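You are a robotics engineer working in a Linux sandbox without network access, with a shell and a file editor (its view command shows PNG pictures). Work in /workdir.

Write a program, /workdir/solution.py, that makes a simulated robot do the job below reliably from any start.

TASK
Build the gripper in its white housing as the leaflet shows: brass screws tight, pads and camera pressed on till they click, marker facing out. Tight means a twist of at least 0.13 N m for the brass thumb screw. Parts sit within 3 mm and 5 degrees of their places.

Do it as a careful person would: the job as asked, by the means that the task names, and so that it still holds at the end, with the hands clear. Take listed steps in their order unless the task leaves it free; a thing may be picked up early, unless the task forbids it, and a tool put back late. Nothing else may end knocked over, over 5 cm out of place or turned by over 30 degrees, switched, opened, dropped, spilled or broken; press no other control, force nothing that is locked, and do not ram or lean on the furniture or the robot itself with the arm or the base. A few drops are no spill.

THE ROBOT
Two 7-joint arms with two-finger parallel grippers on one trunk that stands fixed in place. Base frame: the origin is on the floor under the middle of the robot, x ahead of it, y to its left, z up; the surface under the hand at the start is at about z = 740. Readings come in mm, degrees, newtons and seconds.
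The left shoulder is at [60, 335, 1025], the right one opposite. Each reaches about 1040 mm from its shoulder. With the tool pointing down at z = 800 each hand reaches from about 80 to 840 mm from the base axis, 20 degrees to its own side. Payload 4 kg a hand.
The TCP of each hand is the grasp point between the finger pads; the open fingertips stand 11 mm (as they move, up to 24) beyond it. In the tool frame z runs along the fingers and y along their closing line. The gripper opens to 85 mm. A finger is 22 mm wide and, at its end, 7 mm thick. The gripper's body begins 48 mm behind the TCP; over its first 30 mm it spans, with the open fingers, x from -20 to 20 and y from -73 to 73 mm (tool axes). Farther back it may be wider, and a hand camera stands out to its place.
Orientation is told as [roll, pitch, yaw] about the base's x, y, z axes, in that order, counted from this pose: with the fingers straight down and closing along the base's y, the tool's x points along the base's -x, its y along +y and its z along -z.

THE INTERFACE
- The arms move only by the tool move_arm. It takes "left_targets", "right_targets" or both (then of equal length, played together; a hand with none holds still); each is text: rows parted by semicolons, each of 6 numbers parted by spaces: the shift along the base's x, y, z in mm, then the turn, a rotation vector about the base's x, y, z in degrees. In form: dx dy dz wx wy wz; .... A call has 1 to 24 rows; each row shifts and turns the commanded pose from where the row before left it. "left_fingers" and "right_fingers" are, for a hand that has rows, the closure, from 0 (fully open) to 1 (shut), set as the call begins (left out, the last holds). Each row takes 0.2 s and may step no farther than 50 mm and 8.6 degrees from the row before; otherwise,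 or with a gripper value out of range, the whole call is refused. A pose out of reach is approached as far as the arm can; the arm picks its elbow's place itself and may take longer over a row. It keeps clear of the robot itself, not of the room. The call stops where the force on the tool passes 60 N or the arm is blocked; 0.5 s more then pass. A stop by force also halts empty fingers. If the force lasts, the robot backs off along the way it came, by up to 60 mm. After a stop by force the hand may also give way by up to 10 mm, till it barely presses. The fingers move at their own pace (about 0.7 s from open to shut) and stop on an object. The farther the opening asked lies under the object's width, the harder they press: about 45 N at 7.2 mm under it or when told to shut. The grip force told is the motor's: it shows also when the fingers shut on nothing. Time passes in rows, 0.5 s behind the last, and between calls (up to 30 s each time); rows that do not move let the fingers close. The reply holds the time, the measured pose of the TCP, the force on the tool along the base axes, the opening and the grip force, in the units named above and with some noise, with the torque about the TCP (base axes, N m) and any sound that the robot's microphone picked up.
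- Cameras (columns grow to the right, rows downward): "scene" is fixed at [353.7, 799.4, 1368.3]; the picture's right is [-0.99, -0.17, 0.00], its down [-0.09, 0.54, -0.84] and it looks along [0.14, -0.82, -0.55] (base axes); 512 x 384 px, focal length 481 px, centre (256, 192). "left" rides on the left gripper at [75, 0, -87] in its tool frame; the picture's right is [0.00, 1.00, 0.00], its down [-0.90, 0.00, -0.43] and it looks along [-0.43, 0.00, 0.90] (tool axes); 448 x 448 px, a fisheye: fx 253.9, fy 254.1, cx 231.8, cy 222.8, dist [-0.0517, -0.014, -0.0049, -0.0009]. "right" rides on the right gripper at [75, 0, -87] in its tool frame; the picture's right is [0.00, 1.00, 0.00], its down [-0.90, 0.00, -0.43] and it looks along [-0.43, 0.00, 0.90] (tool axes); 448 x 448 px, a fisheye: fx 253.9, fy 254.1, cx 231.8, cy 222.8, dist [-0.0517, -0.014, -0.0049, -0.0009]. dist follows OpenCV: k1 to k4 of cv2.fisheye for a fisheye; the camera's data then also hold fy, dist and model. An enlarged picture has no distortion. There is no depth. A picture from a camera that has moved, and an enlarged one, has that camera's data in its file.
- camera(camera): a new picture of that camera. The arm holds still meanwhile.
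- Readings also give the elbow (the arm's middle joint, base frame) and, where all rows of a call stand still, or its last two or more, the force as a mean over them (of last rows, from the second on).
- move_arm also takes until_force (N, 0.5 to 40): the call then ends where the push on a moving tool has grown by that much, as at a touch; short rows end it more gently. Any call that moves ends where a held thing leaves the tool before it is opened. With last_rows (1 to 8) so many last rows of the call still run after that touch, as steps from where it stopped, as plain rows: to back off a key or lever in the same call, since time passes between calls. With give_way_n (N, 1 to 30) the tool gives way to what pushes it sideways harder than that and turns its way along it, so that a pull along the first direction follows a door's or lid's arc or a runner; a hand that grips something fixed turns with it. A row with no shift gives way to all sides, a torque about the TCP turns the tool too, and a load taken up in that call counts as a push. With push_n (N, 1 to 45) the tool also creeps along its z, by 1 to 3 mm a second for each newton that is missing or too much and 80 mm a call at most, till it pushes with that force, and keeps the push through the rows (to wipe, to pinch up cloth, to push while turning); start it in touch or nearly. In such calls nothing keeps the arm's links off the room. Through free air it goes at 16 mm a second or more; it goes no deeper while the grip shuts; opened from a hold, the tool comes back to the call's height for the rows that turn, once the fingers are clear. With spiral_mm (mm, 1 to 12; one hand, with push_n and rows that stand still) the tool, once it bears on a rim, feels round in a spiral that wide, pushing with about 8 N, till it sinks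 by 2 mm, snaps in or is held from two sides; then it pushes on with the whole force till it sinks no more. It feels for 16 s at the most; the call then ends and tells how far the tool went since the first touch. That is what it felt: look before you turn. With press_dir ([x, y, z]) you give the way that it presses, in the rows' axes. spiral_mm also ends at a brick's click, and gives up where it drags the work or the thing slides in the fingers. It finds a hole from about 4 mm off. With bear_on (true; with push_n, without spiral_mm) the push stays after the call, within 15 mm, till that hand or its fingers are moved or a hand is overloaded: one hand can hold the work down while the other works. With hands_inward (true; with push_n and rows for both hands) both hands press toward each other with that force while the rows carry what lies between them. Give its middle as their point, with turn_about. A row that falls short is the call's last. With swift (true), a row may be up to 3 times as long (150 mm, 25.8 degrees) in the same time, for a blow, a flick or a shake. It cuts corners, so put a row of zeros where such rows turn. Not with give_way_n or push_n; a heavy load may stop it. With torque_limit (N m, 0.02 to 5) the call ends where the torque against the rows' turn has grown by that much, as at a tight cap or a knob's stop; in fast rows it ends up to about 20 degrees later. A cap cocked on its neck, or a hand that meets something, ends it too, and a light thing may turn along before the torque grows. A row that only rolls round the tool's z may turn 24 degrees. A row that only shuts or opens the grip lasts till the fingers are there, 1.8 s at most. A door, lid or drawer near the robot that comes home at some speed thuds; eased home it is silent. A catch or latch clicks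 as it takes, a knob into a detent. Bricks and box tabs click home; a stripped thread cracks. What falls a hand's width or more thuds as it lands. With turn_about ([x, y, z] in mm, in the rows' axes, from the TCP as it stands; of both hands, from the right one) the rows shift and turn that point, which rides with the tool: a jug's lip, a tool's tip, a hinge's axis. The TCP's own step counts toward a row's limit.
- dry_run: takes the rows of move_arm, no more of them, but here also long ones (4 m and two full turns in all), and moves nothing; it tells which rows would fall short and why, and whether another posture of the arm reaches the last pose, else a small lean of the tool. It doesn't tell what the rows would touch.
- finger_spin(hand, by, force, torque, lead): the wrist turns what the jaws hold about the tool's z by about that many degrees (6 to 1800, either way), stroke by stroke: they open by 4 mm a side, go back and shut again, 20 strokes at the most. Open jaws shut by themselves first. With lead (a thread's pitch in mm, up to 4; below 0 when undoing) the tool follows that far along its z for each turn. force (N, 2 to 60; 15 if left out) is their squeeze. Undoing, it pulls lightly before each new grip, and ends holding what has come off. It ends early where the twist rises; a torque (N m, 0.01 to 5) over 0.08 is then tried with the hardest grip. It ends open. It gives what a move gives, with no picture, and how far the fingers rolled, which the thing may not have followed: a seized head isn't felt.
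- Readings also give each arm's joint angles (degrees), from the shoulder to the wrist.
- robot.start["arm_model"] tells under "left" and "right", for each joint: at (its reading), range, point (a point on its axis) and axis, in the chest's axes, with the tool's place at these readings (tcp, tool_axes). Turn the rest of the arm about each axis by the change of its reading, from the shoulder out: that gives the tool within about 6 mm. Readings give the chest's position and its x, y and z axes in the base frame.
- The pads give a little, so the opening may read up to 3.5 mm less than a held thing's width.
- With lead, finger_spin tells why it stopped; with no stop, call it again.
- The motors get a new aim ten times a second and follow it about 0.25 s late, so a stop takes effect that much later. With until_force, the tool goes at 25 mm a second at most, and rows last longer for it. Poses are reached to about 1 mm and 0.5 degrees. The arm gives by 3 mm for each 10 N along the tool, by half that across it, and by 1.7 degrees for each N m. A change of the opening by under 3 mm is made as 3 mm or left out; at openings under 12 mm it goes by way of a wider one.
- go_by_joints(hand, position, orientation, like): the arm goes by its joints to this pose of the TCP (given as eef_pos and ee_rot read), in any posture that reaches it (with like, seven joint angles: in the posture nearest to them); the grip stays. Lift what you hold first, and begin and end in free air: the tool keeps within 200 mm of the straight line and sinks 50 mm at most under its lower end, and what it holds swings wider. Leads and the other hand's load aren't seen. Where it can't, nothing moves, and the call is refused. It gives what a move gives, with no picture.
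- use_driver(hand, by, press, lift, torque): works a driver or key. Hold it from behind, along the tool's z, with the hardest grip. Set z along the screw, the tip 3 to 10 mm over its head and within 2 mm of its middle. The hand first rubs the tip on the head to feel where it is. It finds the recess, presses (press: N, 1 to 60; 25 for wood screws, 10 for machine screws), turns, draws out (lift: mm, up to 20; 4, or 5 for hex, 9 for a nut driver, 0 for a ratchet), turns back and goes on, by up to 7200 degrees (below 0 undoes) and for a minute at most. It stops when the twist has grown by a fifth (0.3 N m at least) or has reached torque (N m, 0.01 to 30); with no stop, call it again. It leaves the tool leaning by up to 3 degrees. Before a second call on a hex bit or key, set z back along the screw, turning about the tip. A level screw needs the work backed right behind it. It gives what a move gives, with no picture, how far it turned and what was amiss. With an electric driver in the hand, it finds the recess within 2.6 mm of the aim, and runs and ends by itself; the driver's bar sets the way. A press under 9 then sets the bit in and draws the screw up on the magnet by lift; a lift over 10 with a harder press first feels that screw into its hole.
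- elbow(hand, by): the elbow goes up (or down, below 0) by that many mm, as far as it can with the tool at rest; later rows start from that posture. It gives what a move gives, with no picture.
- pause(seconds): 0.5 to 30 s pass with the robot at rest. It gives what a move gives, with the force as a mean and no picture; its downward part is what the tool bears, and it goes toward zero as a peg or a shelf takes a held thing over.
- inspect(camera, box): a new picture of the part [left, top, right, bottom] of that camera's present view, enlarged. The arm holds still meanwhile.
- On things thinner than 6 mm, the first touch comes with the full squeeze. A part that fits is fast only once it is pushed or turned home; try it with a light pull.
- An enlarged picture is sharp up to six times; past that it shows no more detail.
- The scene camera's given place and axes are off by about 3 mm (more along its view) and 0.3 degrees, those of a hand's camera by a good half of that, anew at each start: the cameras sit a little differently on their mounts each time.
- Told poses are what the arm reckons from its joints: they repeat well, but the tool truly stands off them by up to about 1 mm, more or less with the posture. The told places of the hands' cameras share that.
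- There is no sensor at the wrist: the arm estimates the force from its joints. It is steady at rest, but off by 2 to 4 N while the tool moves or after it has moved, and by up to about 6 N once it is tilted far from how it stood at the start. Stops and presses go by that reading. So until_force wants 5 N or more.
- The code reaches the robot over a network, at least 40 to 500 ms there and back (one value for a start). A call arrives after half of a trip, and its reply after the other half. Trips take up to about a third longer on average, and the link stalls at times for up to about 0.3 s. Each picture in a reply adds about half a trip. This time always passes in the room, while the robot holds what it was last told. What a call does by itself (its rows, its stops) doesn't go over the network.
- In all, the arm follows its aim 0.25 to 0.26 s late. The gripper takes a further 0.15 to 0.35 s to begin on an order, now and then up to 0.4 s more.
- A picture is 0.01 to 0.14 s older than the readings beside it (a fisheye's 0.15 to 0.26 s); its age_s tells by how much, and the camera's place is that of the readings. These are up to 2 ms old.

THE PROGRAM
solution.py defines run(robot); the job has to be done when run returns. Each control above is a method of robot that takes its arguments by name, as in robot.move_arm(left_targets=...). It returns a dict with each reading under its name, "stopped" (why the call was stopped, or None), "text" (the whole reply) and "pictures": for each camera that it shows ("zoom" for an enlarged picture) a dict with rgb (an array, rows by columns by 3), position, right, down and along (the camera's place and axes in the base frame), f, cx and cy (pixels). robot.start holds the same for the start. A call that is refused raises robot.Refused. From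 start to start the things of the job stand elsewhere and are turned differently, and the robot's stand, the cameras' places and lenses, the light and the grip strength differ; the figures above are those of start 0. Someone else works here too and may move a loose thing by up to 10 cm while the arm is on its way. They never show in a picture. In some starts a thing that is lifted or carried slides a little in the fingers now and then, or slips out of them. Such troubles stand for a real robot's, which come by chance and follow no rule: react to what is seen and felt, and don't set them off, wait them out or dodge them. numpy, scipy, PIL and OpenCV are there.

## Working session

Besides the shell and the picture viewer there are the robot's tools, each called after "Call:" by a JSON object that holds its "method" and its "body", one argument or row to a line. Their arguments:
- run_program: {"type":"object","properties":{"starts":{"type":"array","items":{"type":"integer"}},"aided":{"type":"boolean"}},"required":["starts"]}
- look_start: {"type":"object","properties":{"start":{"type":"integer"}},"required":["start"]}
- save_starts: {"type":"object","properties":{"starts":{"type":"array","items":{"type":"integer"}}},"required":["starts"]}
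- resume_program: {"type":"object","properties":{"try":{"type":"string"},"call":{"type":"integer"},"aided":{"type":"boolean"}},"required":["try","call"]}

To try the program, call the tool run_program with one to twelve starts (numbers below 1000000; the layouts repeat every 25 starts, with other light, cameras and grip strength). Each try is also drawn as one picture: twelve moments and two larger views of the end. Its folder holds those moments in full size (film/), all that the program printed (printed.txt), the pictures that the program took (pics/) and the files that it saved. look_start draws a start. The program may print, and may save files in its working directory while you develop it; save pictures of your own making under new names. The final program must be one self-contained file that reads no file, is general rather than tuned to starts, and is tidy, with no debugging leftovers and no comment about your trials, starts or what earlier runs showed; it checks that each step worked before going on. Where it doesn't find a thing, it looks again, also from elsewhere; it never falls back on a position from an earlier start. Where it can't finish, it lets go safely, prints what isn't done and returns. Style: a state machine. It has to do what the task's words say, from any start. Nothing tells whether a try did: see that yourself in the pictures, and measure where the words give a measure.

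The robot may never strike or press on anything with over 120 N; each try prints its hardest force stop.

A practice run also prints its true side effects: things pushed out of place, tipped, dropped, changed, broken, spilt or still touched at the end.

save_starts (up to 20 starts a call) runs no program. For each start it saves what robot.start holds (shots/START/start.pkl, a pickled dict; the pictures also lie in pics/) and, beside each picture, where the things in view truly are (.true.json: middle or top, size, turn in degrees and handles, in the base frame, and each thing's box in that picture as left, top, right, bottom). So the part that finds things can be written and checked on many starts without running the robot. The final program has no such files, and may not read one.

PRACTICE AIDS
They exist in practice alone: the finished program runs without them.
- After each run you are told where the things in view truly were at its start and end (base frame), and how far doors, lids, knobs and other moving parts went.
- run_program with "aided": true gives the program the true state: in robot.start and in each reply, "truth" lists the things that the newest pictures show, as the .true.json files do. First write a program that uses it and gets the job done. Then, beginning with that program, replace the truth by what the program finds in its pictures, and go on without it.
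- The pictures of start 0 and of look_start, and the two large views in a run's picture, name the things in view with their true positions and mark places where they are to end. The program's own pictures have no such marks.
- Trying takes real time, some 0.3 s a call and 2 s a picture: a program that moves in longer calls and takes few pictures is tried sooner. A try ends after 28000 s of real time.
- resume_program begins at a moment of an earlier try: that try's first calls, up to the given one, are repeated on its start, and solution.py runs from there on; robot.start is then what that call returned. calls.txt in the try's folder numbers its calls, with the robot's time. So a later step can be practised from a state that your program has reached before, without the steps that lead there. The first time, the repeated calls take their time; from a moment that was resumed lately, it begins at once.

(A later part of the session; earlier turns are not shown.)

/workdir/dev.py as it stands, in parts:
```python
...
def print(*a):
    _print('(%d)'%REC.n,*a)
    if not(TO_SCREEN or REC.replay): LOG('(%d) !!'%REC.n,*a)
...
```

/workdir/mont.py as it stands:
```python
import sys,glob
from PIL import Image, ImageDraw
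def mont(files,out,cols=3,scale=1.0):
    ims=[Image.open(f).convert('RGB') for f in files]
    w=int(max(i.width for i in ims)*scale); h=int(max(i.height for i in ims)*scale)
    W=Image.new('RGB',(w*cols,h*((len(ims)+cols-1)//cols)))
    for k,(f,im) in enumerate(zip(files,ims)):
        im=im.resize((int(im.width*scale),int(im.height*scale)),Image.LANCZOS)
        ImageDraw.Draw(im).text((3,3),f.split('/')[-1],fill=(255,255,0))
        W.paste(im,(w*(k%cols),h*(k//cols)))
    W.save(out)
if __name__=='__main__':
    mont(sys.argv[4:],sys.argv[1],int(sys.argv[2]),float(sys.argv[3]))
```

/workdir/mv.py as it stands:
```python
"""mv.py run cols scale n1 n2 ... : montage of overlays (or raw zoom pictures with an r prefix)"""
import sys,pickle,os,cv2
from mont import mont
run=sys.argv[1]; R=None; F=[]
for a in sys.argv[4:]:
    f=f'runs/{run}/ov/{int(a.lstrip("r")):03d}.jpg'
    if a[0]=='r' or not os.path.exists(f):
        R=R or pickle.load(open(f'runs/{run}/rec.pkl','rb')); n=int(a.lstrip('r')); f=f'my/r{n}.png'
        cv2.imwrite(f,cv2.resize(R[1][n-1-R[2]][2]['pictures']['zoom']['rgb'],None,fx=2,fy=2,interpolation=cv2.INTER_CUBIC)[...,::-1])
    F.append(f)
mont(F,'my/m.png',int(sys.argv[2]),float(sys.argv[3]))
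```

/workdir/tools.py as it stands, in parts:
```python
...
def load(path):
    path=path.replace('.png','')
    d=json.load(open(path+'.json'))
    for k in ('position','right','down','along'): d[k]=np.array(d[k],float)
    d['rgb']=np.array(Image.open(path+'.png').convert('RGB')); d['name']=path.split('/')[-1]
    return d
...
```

```bash
cd /workdir; sed -n '/plan screw/,$p' runs/031_start32/log.txt | cut -c1-330 | head -48
```

```text
(254) plan screw right 0.09 -0.0 [  0. -72.  -1.] 45.0 lean 0.0
(257) sight 1.0 0.41 82 [0.45 0.4  0.08 0.   0.02 0.  ]
(260) sight 1.08 0.4 83 [-0.51  0.18  0.18  0.    0.   -0.  ]
(264) gripped 17.9 33.3 0.46 67 [-0.34 -0.28  0.05  0.22  0.08  0.49]
(268) in hand 0.37 67 [-0.35  0.  ] free 0.57 [ 2.2  -0.19 -0.84 -0.    3.5   0.  ]
(269) anchor 0.6 70 [ 0.42 -0.15  0.04]
(272) lowered [-0.37 -0.49 -0.55 -0.1  -0.12  0.29] [-2.7 -1.   3.1]
(278) sight 0.99 0.47 83 [ 0.15 -0.44  0.2   0.01  0.    0.  ]
   [326] finger {'hand': 'right', 'by': 40, 'force': 60, 'torque': 0.14} [615.4, -91.4, 854.4] [-2.2, 0.2, -0.6] 27.6 fingers rolled: 2.0 | strokes: 2 | stopped: the twist at the wrist rose to the torque asked for
(326) strokes 22 [-0.82  0.73  0.35]
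(334) screw down -3.03
(334) plan screw left 0.81 0.0 [ 0. 72. -1.] 0.0 lean 3.5
(338) sight 0.99 0.53 79 [-2.09  3.19  0.13 -0.    0.   -0.  ]
(341) sight 0.93 0.45 82 [-0.16  0.29  0.21  0.    0.01  0.  ]
(345) gripped 17.9 33.5 0.46 59 [-0.87 -0.04  0.11 -0.15 -0.16  1.26]
(350) in hand 0.46 56 [-0.09 -0.  ] free 0.76 [ 1.86 -0.19 -1.7   0.11  1.17  0.01]
(351) anchor 0.53 70 [0.6  0.23 0.01]
(353) lowered [ 0.01 -0.09 -0.04 -0.36  0.15 -0.27] [ 0.7 -1.1  1. ]
(359) sight 0.98 0.34 79 [ 0.63  0.08  0.11  0.01  0.   -0.  ]
   [408] finger {'hand': 'right', 'by': 40, 'force': 60, 'torque': 0.14} [616.3, 51.8, 854.1] [-0.4, -1.5, -0.5] 26.9 fingers rolled: 2.0 | strokes: 2 | stopped: the twist at the wrist rose to the torque asked for
(408) strokes 22 [-0.72 -0.06 -0.15]
(416) screw down -2.72
(416) !! the screw is not all the way down
(424) sight 0.98 0.44 79 [ 1.13 -0.9  -0.13 -0.01  0.01  0.  ]
   [473] finger {'hand': 'right', 'by': 40, 'force': 60, 'torque': 0.14} [617.1, 50.4, 855.0] [-1.5, -0.3, 1.9] 27.6 fingers rolled: 2.0 | strokes: 2 | stopped: the twist at the wrist rose to the torque asked for
(473) strokes 22 [ 0.09 -1.46  0.75]
(481) screw down -2.92
(481) !! the screw is not all the way down
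(489) sight 0.97 0.46 79 [ 1.22 -1.02 -0.16 -0.    0.01  0.  ]
   [538] finger {'hand': 'right', 'by': 40, 'force': 60, 'torque': 0.14} [616.4, 51.6, 854.5] [-2.6, 1.5, 0.2] 26.5 fingers rolled: 1.0 | strokes: 2 | stopped: the twist at the wrist rose to the torque asked for
(538) strokes 22 [-0.62 -0.26  0.25]
(546) screw down -2.82
(546) !! the screw is not all the way down
(554) sight 0.99 0.41 80 [ 1.22 -1.   -0.17 -0.    0.01 -0.  ]
   [603] finger {'hand': 'right', 'by': 40, 'force': 60, 'torque': 0.14} [616.2, 52.3, 854.6] [-1.3, 0.4, -0.1] 27.6 fingers rolled: 2.0 | strokes: 2 | stopped: the twist at the wrist rose to the torque asked for
(603) strokes 22 [-0.82  0.44  0.35]
(611) screw down -2.92
(611) !! the screw is not all the way down
(619) sight 0.97 0.43 79 [ 1.41 -0.97 -0.17 -0.    0.01  0.  ]
   [668] finger {'hand': 'right', 'by': 40, 'force': 60, 'torque': 0.14} [616.3, 51.7, 855.0] [-1.7, 1.1, 1.4] 27.6 fingers rolled: 2.0 | strokes: 2 | stopped: the twist at the wrist rose to the torque asked for
(668) strokes 22 [-0.71 -0.16  0.75]
(676) screw down -3.22
(676) plan pad left 0.08 -0.0 [ 0.  36.  37.5] 180.0 lean 0.0
(679) !! WATCHDOG
(679) !! STOP
(679) !! real 1701 s, cpu 337 s
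```

```bash
cd /workdir; for r in runs/02[3-4]_* runs/031_*; do echo $r $(grep -E "screw down|touched" $r/log.txt | awk '{print $2=="screw"?"S"$4:"t"$3}') "|" $(grep mount $r/log.txt | sed 's/.*housing//' | tr -d '\n'); done; python3 - <<'EOF'
import pickle
R=pickle.load(open('/workdir/runs/031_start32/rec.pkl','rb'))
for i in range(408,416):
    n,k,r=R[1][i]; print(i+1,n,{a:(b[-45:] if isinstance(b,str) else b) for a,b in k.items()},r['right_eef_pos'],r['right_force'],r['right_opening'],r['stopped'] and r['stopped'][:60])
R=pickle.load(open('/workdir/runs/031_start35/rec.pkl','rb'))
for i in range(136,170):
    n,k,r=R[1][i]
    if n!='inspect': print(i+1,n,{a:(b[-45:] if isinstance(b,str) else b) for a,b in k.items()},r['right_eef_pos'],r['right_force'],r['right_joint angles'],r['stopped'] and r['stopped'][:60])
EOF
```

```text
runs/023_start3 S0.95 S0.99 | [615.14 30.24 818.13] 0.03 0.12 [614.88 30.15 818.6 ] 0.21 0.11
runs/023_start4 S1.02 S0.99 | [ 664.96 -120.07 818.01] 0.22 0.12 [ 665.07 -120.07 818.82] 0.13 0.16
runs/023_start5 S1.05 S0.97 | [614.52 130.14 818.52] 0.17 0.12 [614.88 129.94 818.61] 0.04 0.07
runs/023_start6 S1.0 S0.92 | [614.85 30.38 818.79] 0.2 0.12 [614.98 29.83 818.49] 0.09 0.1
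runs/023_start7 S1.0 S1.06 S1.06 S1.08 S1.06 S1.07 S1.07 S1.07 S1.06 S1.06 S1.06 S1.06 S1.07 S1.07 S1.07 S1.07 S1.07 S1.07 S1.07 S1.08 S1.07 S1.08 S1.07 S1.06 S1.07 | [616.05 -19.98 819.53] -0.19 0.15 [614.79 -19.5 817.7 ] -0.2 0.15
runs/023_start8 S1.01 S1.02 | [614.35 29.92 817.57] -0.07 0.11 [615.08 29.9 818.84] -0.12 0.1
runs/024_start11 S-4.98 S-5.09 t1.49 t1.21 t2.48 | [665.29 30.21 818.85] 0.12 0.12 [665.56 30.75 819.42] 0.12 0.16
runs/024_start2 | [615.15 -19.99 817.92] 0.03 0.12 [615.31 -19.8 818.5 ] 0.14 0.15
runs/031_start32 S-3.03 S-2.72 S-2.92 S-2.82 S-2.92 S-3.22 | [616.71 -20.09 818.72] -0.32 0.17 [615.11 -19.67 818.5 ] 0.38 0.11
runs/031_start34 S-5.16 S-5.02 t1.34 | [614.91 -19.52 818.34] 0.08 0.11 [615.21 -19.93 818.64] -0.12 0.14
runs/031_start35 S-4.73 S-4.87 t1.89 t1.3 t2.11 | [615.02 -19.99 818.1 ] 0.06 0.11 [615.08 -19.65 818.4 ] 0.15 0.11
409 move_arm {'right_targets': '3 6.457; 0.144 0.012 0.031 0.027 -0.048 6.457', 'right_fingers': 0.7058823529411764} [616.7, 51.5, 854.5] [-1.5, -0.1, 1.7] 26.9 None
410 move_arm {'right_targets': '.000; -0.021 -0.011 8.000 -0.000 -0.000 0.000'} [616.5, 52.1, 878.3] [-0.8, -0.7, 1.0] 26.9 None
411 move_arm {'right_targets': '0.000; 0.080 0.041 -30.000 0.000 0.000 -0.000'} [616.9, 51.4, 881.0] [-2.8, 0.5, 0.2] 26.9 None
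412 move_arm {'right_targets': '0.000 0.000 0.000 0.000 0.000 0.000', 'right_fingers': 1.0} [616.8, 51.5, 881.0] [-2.5, 1.3, 1.5] 0.0 None
413 pause {'seconds': 0.5} [616.8, 51.5, 881.0] [-2.5, 1.3, 1.5] 0.0 None
414 move_arm {'right_targets': '.033; 0.031 0.053 -3.511 -0.006 -0.048 -0.033'} [617.3, 51.9, 873.5] [-1.6, -0.1, 0.9] 0.0 None
415 move_arm {'right_targets': '0 0.000; 0.005 0.003 -2.000 0.000 0.000 0.000', 'until_force': 6.0} [616.9, 51.7, 865.2] [0.7, 0.3, 3.8] 0.0 stopped in row 8 (right hand): the force on the tool changed
416 move_arm {'right_targets': '000; -0.016 -0.008 6.000 -0.000 -0.000 -0.000'} [616.8, 52.3, 877.1] [-2.1, -1.2, 0.2] 0.0 None
137 move_arm {'right_targets': '0.000 0.000 0.000 0.000 0.000 0.000', 'right_fingers': 1.0} [456.7, -70.4, 805.8] [0.3, 0.2, 0.3] [43.5, 39.7, 16.1, 99.8, -15.2, 42.7, 6.9] None
138 pause {'seconds': 0.5} [456.7, -70.4, 805.8] [0.1, 0.0, 0.2] [43.6, 39.7, 16.1, 99.8, -15.2, 42.7, 6.9] None
140 move_arm {'right_targets': '.000; -0.012 0.002 6.000 -0.000 -0.000 -0.000'} [456.2, -70.5, 829.6] [0.7, -0.5, -2.6] [44.1, 37.3, 16.8, 98.8, -14.0, 46.0, 5.9] None
141 move_arm {'right_targets': '0.000; 0.029 -0.006 -15.000 0.000 0.000 0.000'} [616.6, -55.9, 906.0] [0.1, -0.7, 4.4] [36.1, 50.2, 24.0, 57.0, -18.7, 76.4, -15.4] None
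142 pause {'seconds': 0.5} [616.6, -55.6, 905.9] [0.5, -0.4, 4.0] [36.2, 50.2, 24.0, 57.0, -18.7, 76.3, -15.4] None
143 move_arm {'right_targets': '-1.019 -0.212 -3.270 -0.355 0.204 -0.189'} [616.1, -55.6, 905.7] [0.4, -0.7, 6.3] [36.4, 49.8, 24.1, 57.9, -18.6, 75.4, -15.4] None
144 pause {'seconds': 0.5} [616.2, -55.6, 905.7] [0.3, -0.5, 6.1] [36.4, 49.8, 24.1, 57.9, -18.6, 75.4, -15.4] None
145 pause {'seconds': 0.5} [616.2, -55.5, 905.6] [0.5, -0.5, 6.0] [36.4, 49.8, 24.1, 57.9, -18.6, 75.4, -15.4] None
146 move_arm {'right_targets': '0.000; -0.010 0.002 5.000 0.000 -0.000 -0.000'} [615.0, -56.0, 909.0] [-0.1, -1.0, -1.5] [36.5, 50.0, 24.2, 56.7, -18.2, 77.0, -15.8] None
147 pause {'seconds': 0.5} [615.0, -56.1, 909.2] [-0.3, -0.8, -1.2] [36.5, 50.0, 24.2, 56.7, -18.3, 77.0, -15.8] None
148 move_arm {'right_targets': '1.180 0.604 6.400 0.602 -0.498 0.001'} [616.3, -55.4, 915.1] [0.4, -0.7, -1.4] [36.2, 49.7, 24.1, 56.1, -18.5, 77.6, -16.1] None
149 move_arm {'right_targets': '0.000; 0.025 -0.005 -12.969 0.000 0.000 0.000'} [616.8, -56.2, 905.7] [0.3, -0.8, 5.0] [35.9, 50.4, 23.8, 56.5, -18.6, 76.9, -16.0] None
150 pause {'seconds': 0.5} [616.8, -56.1, 905.7] [0.6, -0.7, 4.9] [36.0, 50.4, 23.9, 56.5, -18.6, 76.8, -16.0] None
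151 move_arm {'right_targets': '-1.219 0.288 -3.070 -0.255 -0.095 0.311'} [616.5, -56.1, 905.6] [0.4, -1.6, 8.0] [36.2, 50.0, 23.9, 57.3, -18.4, 76.0, -15.6] None
152 pause {'seconds': 0.5} [616.4, -55.9, 905.5] [0.5, -1.5, 7.9] [36.3, 50.0, 23.9, 57.4, -18.4, 75.9, -15.6] None
153 pause {'seconds': 0.5} [616.4, -55.8, 905.5] [0.6, -1.7, 7.8] [36.3, 50.0, 23.9, 57.4, -18.4, 75.9, -15.6] None
154 move_arm {'right_targets': '0 0.000; -0.004 0.001 2.000 0.000 0.000 0.000'} [615.6, -55.8, 905.9] [1.6, -0.4, 2.5] [37.1, 50.2, 25.7, 57.2, -19.7, 76.5, -15.1] None
155 move_arm {'right_targets': '0 0.000; -0.004 0.001 2.000 0.000 0.000 0.000'} [614.2, -55.8, 906.9] [0.5, -0.8, -1.7] [37.1, 50.4, 25.7, 56.7, -19.5, 77.3, -15.2] None
156 move_arm {'right_targets': '0 0.000; -0.004 0.001 2.000 0.000 0.000 0.000'} [614.1, -55.3, 910.4] [0.6, -1.2, -1.0] [37.1, 50.3, 25.7, 56.3, -19.4, 77.8, -15.3] None
157 pause {'seconds': 0.5} [614.1, -55.3, 910.7] [0.7, -1.0, -1.0] [37.1, 50.2, 25.7, 56.3, -19.4, 77.8, -15.3] None
158 move_arm {'right_targets': '0.000; -0.010 0.002 5.000 -0.000 0.000 -0.000'} [614.1, -55.7, 920.9] [0.1, -0.3, -2.7] [37.0, 49.7, 25.8, 55.3, -19.2, 79.2, -15.5] None
159 move_arm {'right_targets': '0.000; 0.035 -0.007 -18.073 0.000 0.000 0.000'} [615.8, -56.9, 905.7] [1.0, 0.3, 2.7] [36.9, 50.3, 25.5, 57.1, -19.5, 76.7, -15.5] None
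160 pause {'seconds': 0.5} [615.7, -56.7, 905.8] [0.4, 0.3, 2.8] [36.9, 50.3, 25.5, 57.1, -19.5, 76.6, -15.5] None
161 move_arm {'right_targets': '-0.119 0.888 -3.170 0.045 0.104 0.409'} [616.1, -56.5, 905.5] [-1.0, -1.7, 7.6] [36.8, 50.0, 25.3, 57.7, -19.6, 75.9, -15.0] None
162 pause {'seconds': 0.5} [616.3, -56.4, 905.4] [-0.7, -1.5, 7.1] [36.9, 50.0, 25.3, 57.8, -19.6, 75.8, -15.0] None
164 move_arm {'right_targets': '-0.233; 2.489 0.181 3.986 -0.347 0.957 -0.233'} [620.1, -54.8, 907.1] [-1.1, 0.3, -1.0] [35.6, 52.9, 25.1, 51.3, -19.6, 81.9, -16.0] None
165 pause {'seconds': 0.5} [620.1, -54.8, 907.4] [-1.0, 0.5, -1.0] [35.6, 52.8, 25.1, 51.3, -19.6, 81.9, -16.0] None
166 move_arm {'right_targets': '0.459 -0.651 3.202 0.046 -0.084 -0.475'} [621.5, -56.2, 910.5] [-0.1, -0.4, -2.6] [35.4, 52.7, 25.2, 50.9, -19.6, 82.3, -16.4] None
167 pause {'seconds': 0.5} [621.2, -56.0, 910.1] [-0.1, -0.4, -2.4] [35.4, 52.8, 25.2, 50.9, -19.6, 82.3, -16.4] None
169 move_arm {'right_targets': '048; -0.070 -0.038 -4.950 0.009 -0.008 -0.048', 'until_force': 7} [620.4, -55.4, 896.5] [0.2, -0.6, 1.3] [35.6, 53.2, 24.9, 52.5, -19.7, 80.2, -16.1] None
170 move_arm {'right_targets': ' 0.000; 0.004 -0.001 -1.934 0.000 0.000 0.000', 'until_force': 6.0} [620.5, -55.9, 896.0] [-0.2, -0.6, 0.3] [35.5, 52.9, 24.8, 53.2, -19.8, 79.5, -16.0] stopped in row 4 (right hand): the force on the tool changed
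```

```bash
cd /workdir; python3 - <<'EOF'
import pickle,re
for run in ('031_start32','031_start34','031_start35','024_start11'):
    R=pickle.load(open(f'/workdir/runs/{run}/rec.pkl','rb'))
    for n in [int(m) for m in re.findall(r'\((\d+)\) screw down',open(f'/workdir/runs/{run}/log.txt').read())][:3]:
        a,b=R[1][n-3],R[1][n-2]; h='right' if 'right_targets' in b[1] else 'left'
        print(run,n,h,a[2][h+'_eef_pos'],a[2][h+'_force'],'->',b[2][h+'_eef_pos'],b[2][h+'_force'],b[2]['clock']-a[2]['clock'],b[2]['stopped'][:17],b[2][h+'_ee_rot'])
print(b[2]['text'][-400:])
EOF
python3 mv.py 031_start35 4 0.4 139 163 168 180
```

```text
031_start32 334 right [616.8, -91.9, 873.9] [0.6, -0.5, 1.0] -> [616.2, -92.3, 864.7] [-0.4, -0.3, 0.1] 2.6000000000000227 stopped in row 8  [0.3, 0.0, -35.3]
031_start32 416 right [617.3, 51.9, 873.5] [-1.6, -0.1, 0.9] -> [616.9, 51.7, 865.2] [0.7, 0.3, 3.8] 2.5 stopped in row 8  [0.0, -0.3, -35.1]
031_start32 481 right [616.9, 51.6, 873.9] [-0.9, -1.3, 3.0] -> [616.8, 51.4, 865.0] [-1.2, 0.3, 1.3] 2.599999999999909 stopped in row 8  [0.0, -0.1, -35.3]
031_start34 357 right [615.6, -91.3, 874.4] [0.7, 0.1, 2.0] -> [615.8, -92.2, 862.3] [-0.3, -0.5, 2.9] 2.7000000000000455 stopped in row 8  [-0.1, 0.0, -35.0]
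031_start34 439 right [615.3, 52.7, 872.7] [-0.5, 0.6, 1.0] -> [615.2, 52.7, 862.4] [0.8, -0.3, 1.7] 2.599999999999909 stopped in row 8  [-0.1, -0.1, -34.7]
031_start35 352 right [615.4, -92.1, 872.8] [0.7, 0.8, 1.3] -> [615.3, -92.5, 862.5] [0.8, -0.6, 1.9] 2.7000000000000455 stopped in row 8  [-0.1, 0.1, -35.2]
031_start35 433 right [615.7, 51.9, 873.1] [0.0, -1.1, 0.7] -> [615.2, 51.7, 862.3] [0.7, -1.1, 0.4] 2.900000000000091 stopped in row 8  [-0.1, 0.0, -35.0]Traceback (most recent call last):
  File "<stdin>", line 6, in <module>
TypeError: 'NoneType' object is not subscriptable
```

View /workdir/my/m.png

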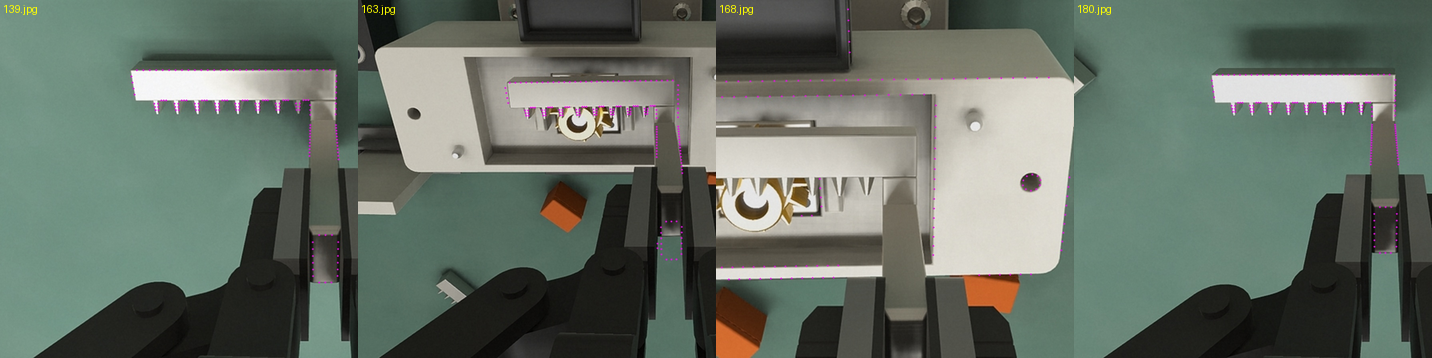

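```bash
cd /workdir; for r in runs/023_start7 runs/023_start8 runs/031_*; do echo $r; grep mount $r/log.txt | cut -c1-130; done; grep -E "gripped|plan |lowered" runs/031_start32/log.txt | cut -c1-110 | head -40; python3 - <<'EOF'
import pickle
for run in ('031_start32','031_start34','023_start7'):
    R=pickle.load(open(f'/workdir/runs/{run}/rec.pkl','rb')); print(run,R[0]['chest position'],R[0]['chest axes'])
EOF
```

```text
runs/023_start7
(23) mount [-2.74 -0.53  1.08 -0.01  0.08 -0.04] rms 0.25 housing [616.05 -19.98 819.53] -0.19 0.15
(42) mount [ 0.32  0.25  0.79  0.01 -0.2   0.08] rms 0.23 housing [614.79 -19.5  817.7 ] -0.2 0.15
runs/023_start8
(23) mount [-0.62  0.49 -0.71 -0.11  0.    0.01] rms 0.18 housing [614.35  29.92 817.57] -0.07 0.11
(42) mount [ 0.79  1.53 -2.02 -0.11  0.01  0.1 ] rms 0.18 housing [615.08  29.9  818.84] -0.12 0.1
runs/031_start32
(23) mount [ 0.46  0.87  2.57  0.06 -0.08  0.01] rms 0.28 housing [616.71 -20.09 818.72] -0.32 0.17
(42) mount [-0.2  -2.11 -0.12 -0.11  0.02 -0.24] rms 0.2 housing [615.11 -19.67 818.5 ] 0.38 0.11
runs/031_start34
(23) mount [ 0.82 -1.23 -1.51  0.03 -0.01 -0.12] rms 0.21 housing [614.91 -19.52 818.34] 0.08 0.11
(42) mount [-1.57 -2.22  1.06 -0.   -0.09  0.03] rms 0.19 housing [615.21 -19.93 818.64] -0.12 0.14
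runs/031_start35
(23) mount [ 1.64 -1.57 -4.19 -0.02 -0.03 -0.1 ] rms 0.2 housing [615.02 -19.99 818.1 ] 0.06 0.11
(42) mount [-0.44  0.32  0.78 -0.1   0.19  0.01] rms 0.15 housing [615.08 -19.65 818.4 ] 0.15 0.11
(80) plan motor left 0.82 0.0 [  0.    0.  -42.5] 0.0 lean 0.0
(90) gripped 8.1 33.5 0.56 89 [-0.5  -0.51 -0.39  0.58  0.84  0.11]
(98) lowered [-0.21 -0.56 -0.25 -0.05  0.18 -0.26] [ 0.8 -0.4  1.2]
(104) plan pinion right 0.85 0.0 [  0.    0.  -10.5] 30.0 lean 3.5
(115) gripped 16.1 34.1 0.97 59 [-0.17 -0.16 -0.08  0.1  -0.11  0.06]
(122) lowered [ 0.13 -0.26 -1.01 -0.1  -0.01  0.01] [-2.   0.9  0.7]
(128) plan jaw left 0.15 -0.0 [  0.   36.  -10.5] 0.0 lean 0.0
(139) gripped 8.1 33.8 0.89 110 [ 0.01 -0.2   0.05  0.11 -0.09  0.27]
(147) lowered [-0.11 -0.45 -0.39 -0.06 -0.01  0.03] [ 1.9 -1.5  2. ]
(153) plan jaw left 1.18 -0.0 [  0.  -36.  -10.5] 180.0 lean 0.0
(163) gripped 8.1 33.8 0.94 160 [-0.05  0.12 -0.01 -0.21  0.14  0.1 ]
(185) plan jaw left 13.38 -0.0 [-220.77   29.31  -78.5 ] -120.0 lean 50.0
(195) gripped 8.1 33.5 0.63 183 [-0.63 -0.34 -0.01 -0.19  0.17  0.78]
(205) plan jaw right 0.06 -0.0 [  0.  -36.  -10.5] 180.0 lean 0.0
(217) gripped 8.1 33.9 0.94 162 [-0.44 -0.03 -0.05 -0.15  0.12  0.05]
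(225) lowered [ 0.3  -0.35 -0.23 -0.05  0.    0.16] [ 0.5 -0.1  1.1]
(231) plan cover right 0.75 -0.0 [0. 0. 0.] 0.0 lean 0.0
(241) gripped 58.0 33.5 0.94 207 [0.47 0.24 0.16 0.   0.01 0.01]
(248) lowered [ 0.01 -0.17  0.24  0.07 -0.04  0.1 ] [0.5 0.7 1.3]
(254) plan screw right 0.09 -0.0 [  0. -72.  -1.] 45.0 lean 0.0
(264) gripped 17.9 33.3 0.46 67 [-0.34 -0.28  0.05  0.22  0.08  0.49]
(272) lowered [-0.37 -0.49 -0.55 -0.1  -0.12  0.29] [-2.7 -1.   3.1]
(334) plan screw left 0.81 0.0 [ 0. 72. -1.] 0.0 lean 3.5
(345) gripped 17.9 33.5 0.46 59 [-0.87 -0.04  0.11 -0.15 -0.16  1.26]
(353) lowered [ 0.01 -0.09 -0.04 -0.36  0.15 -0.27] [ 0.7 -1.1  1. ]
(676) plan pad left 0.08 -0.0 [ 0.  36.  37.5] 180.0 lean 0.0
031_start32 [0.2, -0.2, 1024.9] [[1.0, 0.0004, 0.0], [-0.0004, 1.0, 0.0], [0.0, 0.0, 1.0]]
031_start34 [0.1, 0.0, 1024.9] [[1.0, 0.0, 0.0], [0.0, 1.0, 0.0], [0.0, 0.0, 1.0]]
023_start7 [0.0, 0.1, 1024.8] [[1.0, 0.0004, 0.0], [-0.0004, 1.0, 0.0], [0.0, 0.0, 1.0]]
```

```bash
cd /workdir; sed -n '/^(433)/,$p' runs/031_start35/log.txt | grep -v "^   \[" | cut -c1-170 | grep -E "!!|world|plan|final|in hand|lowered|push|anchor"; sed -n '/^(163)/,/^(205)/p' runs/031_start32/log.txt | cut -c1-170
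```

```text
(433) plan pad right 0.1 -0.0 [  0.  -36.   37.5] 0.0 lean 0.0
(436) !! the pad is not where it was
(442) world pad -75,-71 | cam 23,126 | mar -59,126 | pad -147,-23 (off 74) tilt 90 missing []
(454) world pad -75,-71 | cam 23,126 | mar -59,126 | pad -144,-12 (off 64) missing []
(454) plan pad right 0.14 -0.0 [  0.  -36.   37.5] 0.0 lean 0.0
(468) in hand 0.55 40 [0.4  0.02] free 0.9 [-1.43 -0.01  1.07 -0.16 -0.75  0.8 ]
(469) anchor 0.86 57 [-0.12 -0.49 -0.03]
(472) lowered [ 0.85  0.24  1.06 -0.23 -0.12 -0.06] [ 0.7 -0.5  1.8]
(484) pushed 20 True
(492) plan pad left 0.93 -0.0 [ 0.  36.  37.5] 0.0 lean 3.5
(507) in hand 0.36 39 [-0.97 -0.01] free 0.95 [-2.25 -0.    1.24  0.57  1.75 -2.06]
(508) anchor 0.67 69 [ 0.23  0.38 -0.05]
(510) lowered [ 0.63  0.16 -2.08 -0.01  0.11  0.11] [ 0.1 -0.3  2.4]
(522) pushed 20 True
(530) plan camera left 1.84 0.0 [ 44.    0.  -12.5] 0.0 lean 3.5
(543) !! the left hand stopped: stopped in row 1 (left hand): the held thing left the tool; the commanded pose is now the measured one
(551) world mar -59,126 | cam 22,128 missing []
(563) world mar -59,126 | cam 22,128 missing []
(563) plan camera left 1.92 0.0 [ 44.    0.  -12.5] 0.0 lean 3.5
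(578) in hand 0.68 128 [ 0.1  -0.04] free 0.76 [ 0.03  0.03  0.1  -0.1   0.7   0.  ]
(579) anchor 0.75 12 [-0.   -0.18 -0.12]
(581) lowered [-0.   -0.33  1.37  0.13 -0.03 -0.07] [0.7 1.2 1.7]
(593) pushed 20 True
(601) plan marker plate right 0.39 0.0 [-36.    0.  -34.5] 0.0 lean 0.0
(619) in hand 0.86 87 [0.05 0.21] free 0.92 [-0.71 -0.23  0.33  0.25 -0.44  0.02]
(620) anchor 0.7 46 [-0.29 -0.48  0.06]
(623) lowered [ 0.08  0.14  0.44  0.27 -0.07  0.16] [1.8 0.7 2.3]
(641) final screw [0.88 0.92 0.91]
(641) final screw [0.96 0.91 0.88]
(641) final pad [0.99 1.02 1.  ]
(641) final marker plate [1.04 0.87 0.85]
(641) final pad [0.93 1.01 1.03]
(641) final camera [0.97 0.97 0.93]
(641) !! real 1449 s, cpu 393 s
(163) gripped 8.1 33.8 0.94 160 [-0.05  0.12 -0.01 -0.21  0.14  0.1 ]
   [165] move_a {} [550.0, 153.7, 962.7] [0.3, 0.3, -0.2] 0.0 heard: thud | stopped in row 11 (left hand): the held thing left the tool; the commanded pose is now the mea
(165) !! the left hand stopped: stopped in row 11 (left hand): the held thing left the tool; the commanded pose is now the measured one
(173) world cov 65,-173 | scr -200,-254 | scr -135,-257 | pad -154,-6 | pad -227,-47 | cam 60,214 (off 5) | mar -79,26 (off 4) | jaw -71,229 (off 14) tilt 90 missing []
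(185) world cov 65,-173 | scr -200,-254 | scr -135,-257 | pad -154,-6 | pad -227,-47 | cam 60,214 (off 5) | mar -79,26 (off 4) | jaw -71,228 (off 15) tilt 89 missing []
(185) plan jaw left 13.38 -0.0 [-220.77   29.31  -78.5 ] -120.0 lean 50.0
(188) sight 0.93 0.69 249 [ 0.26  0.66 -0.16 -0.01  0.02 -0.06]
(191) sight 0.93 0.66 227 [-0.49 -0.23 -0.09 -0.    0.01  0.08]
(195) gripped 8.1 33.5 0.63 183 [-0.63 -0.34 -0.01 -0.19  0.17  0.78]
(200) in hand 0.89 142 [-0.21 -0.17] free 0.95 [-0.3  -0.    0.04  0.45 -0.87  0.55]
(205) plan jaw right 0.06 -0.0 [  0.  -36.  -10.5] 180.0 lean 0.0
```

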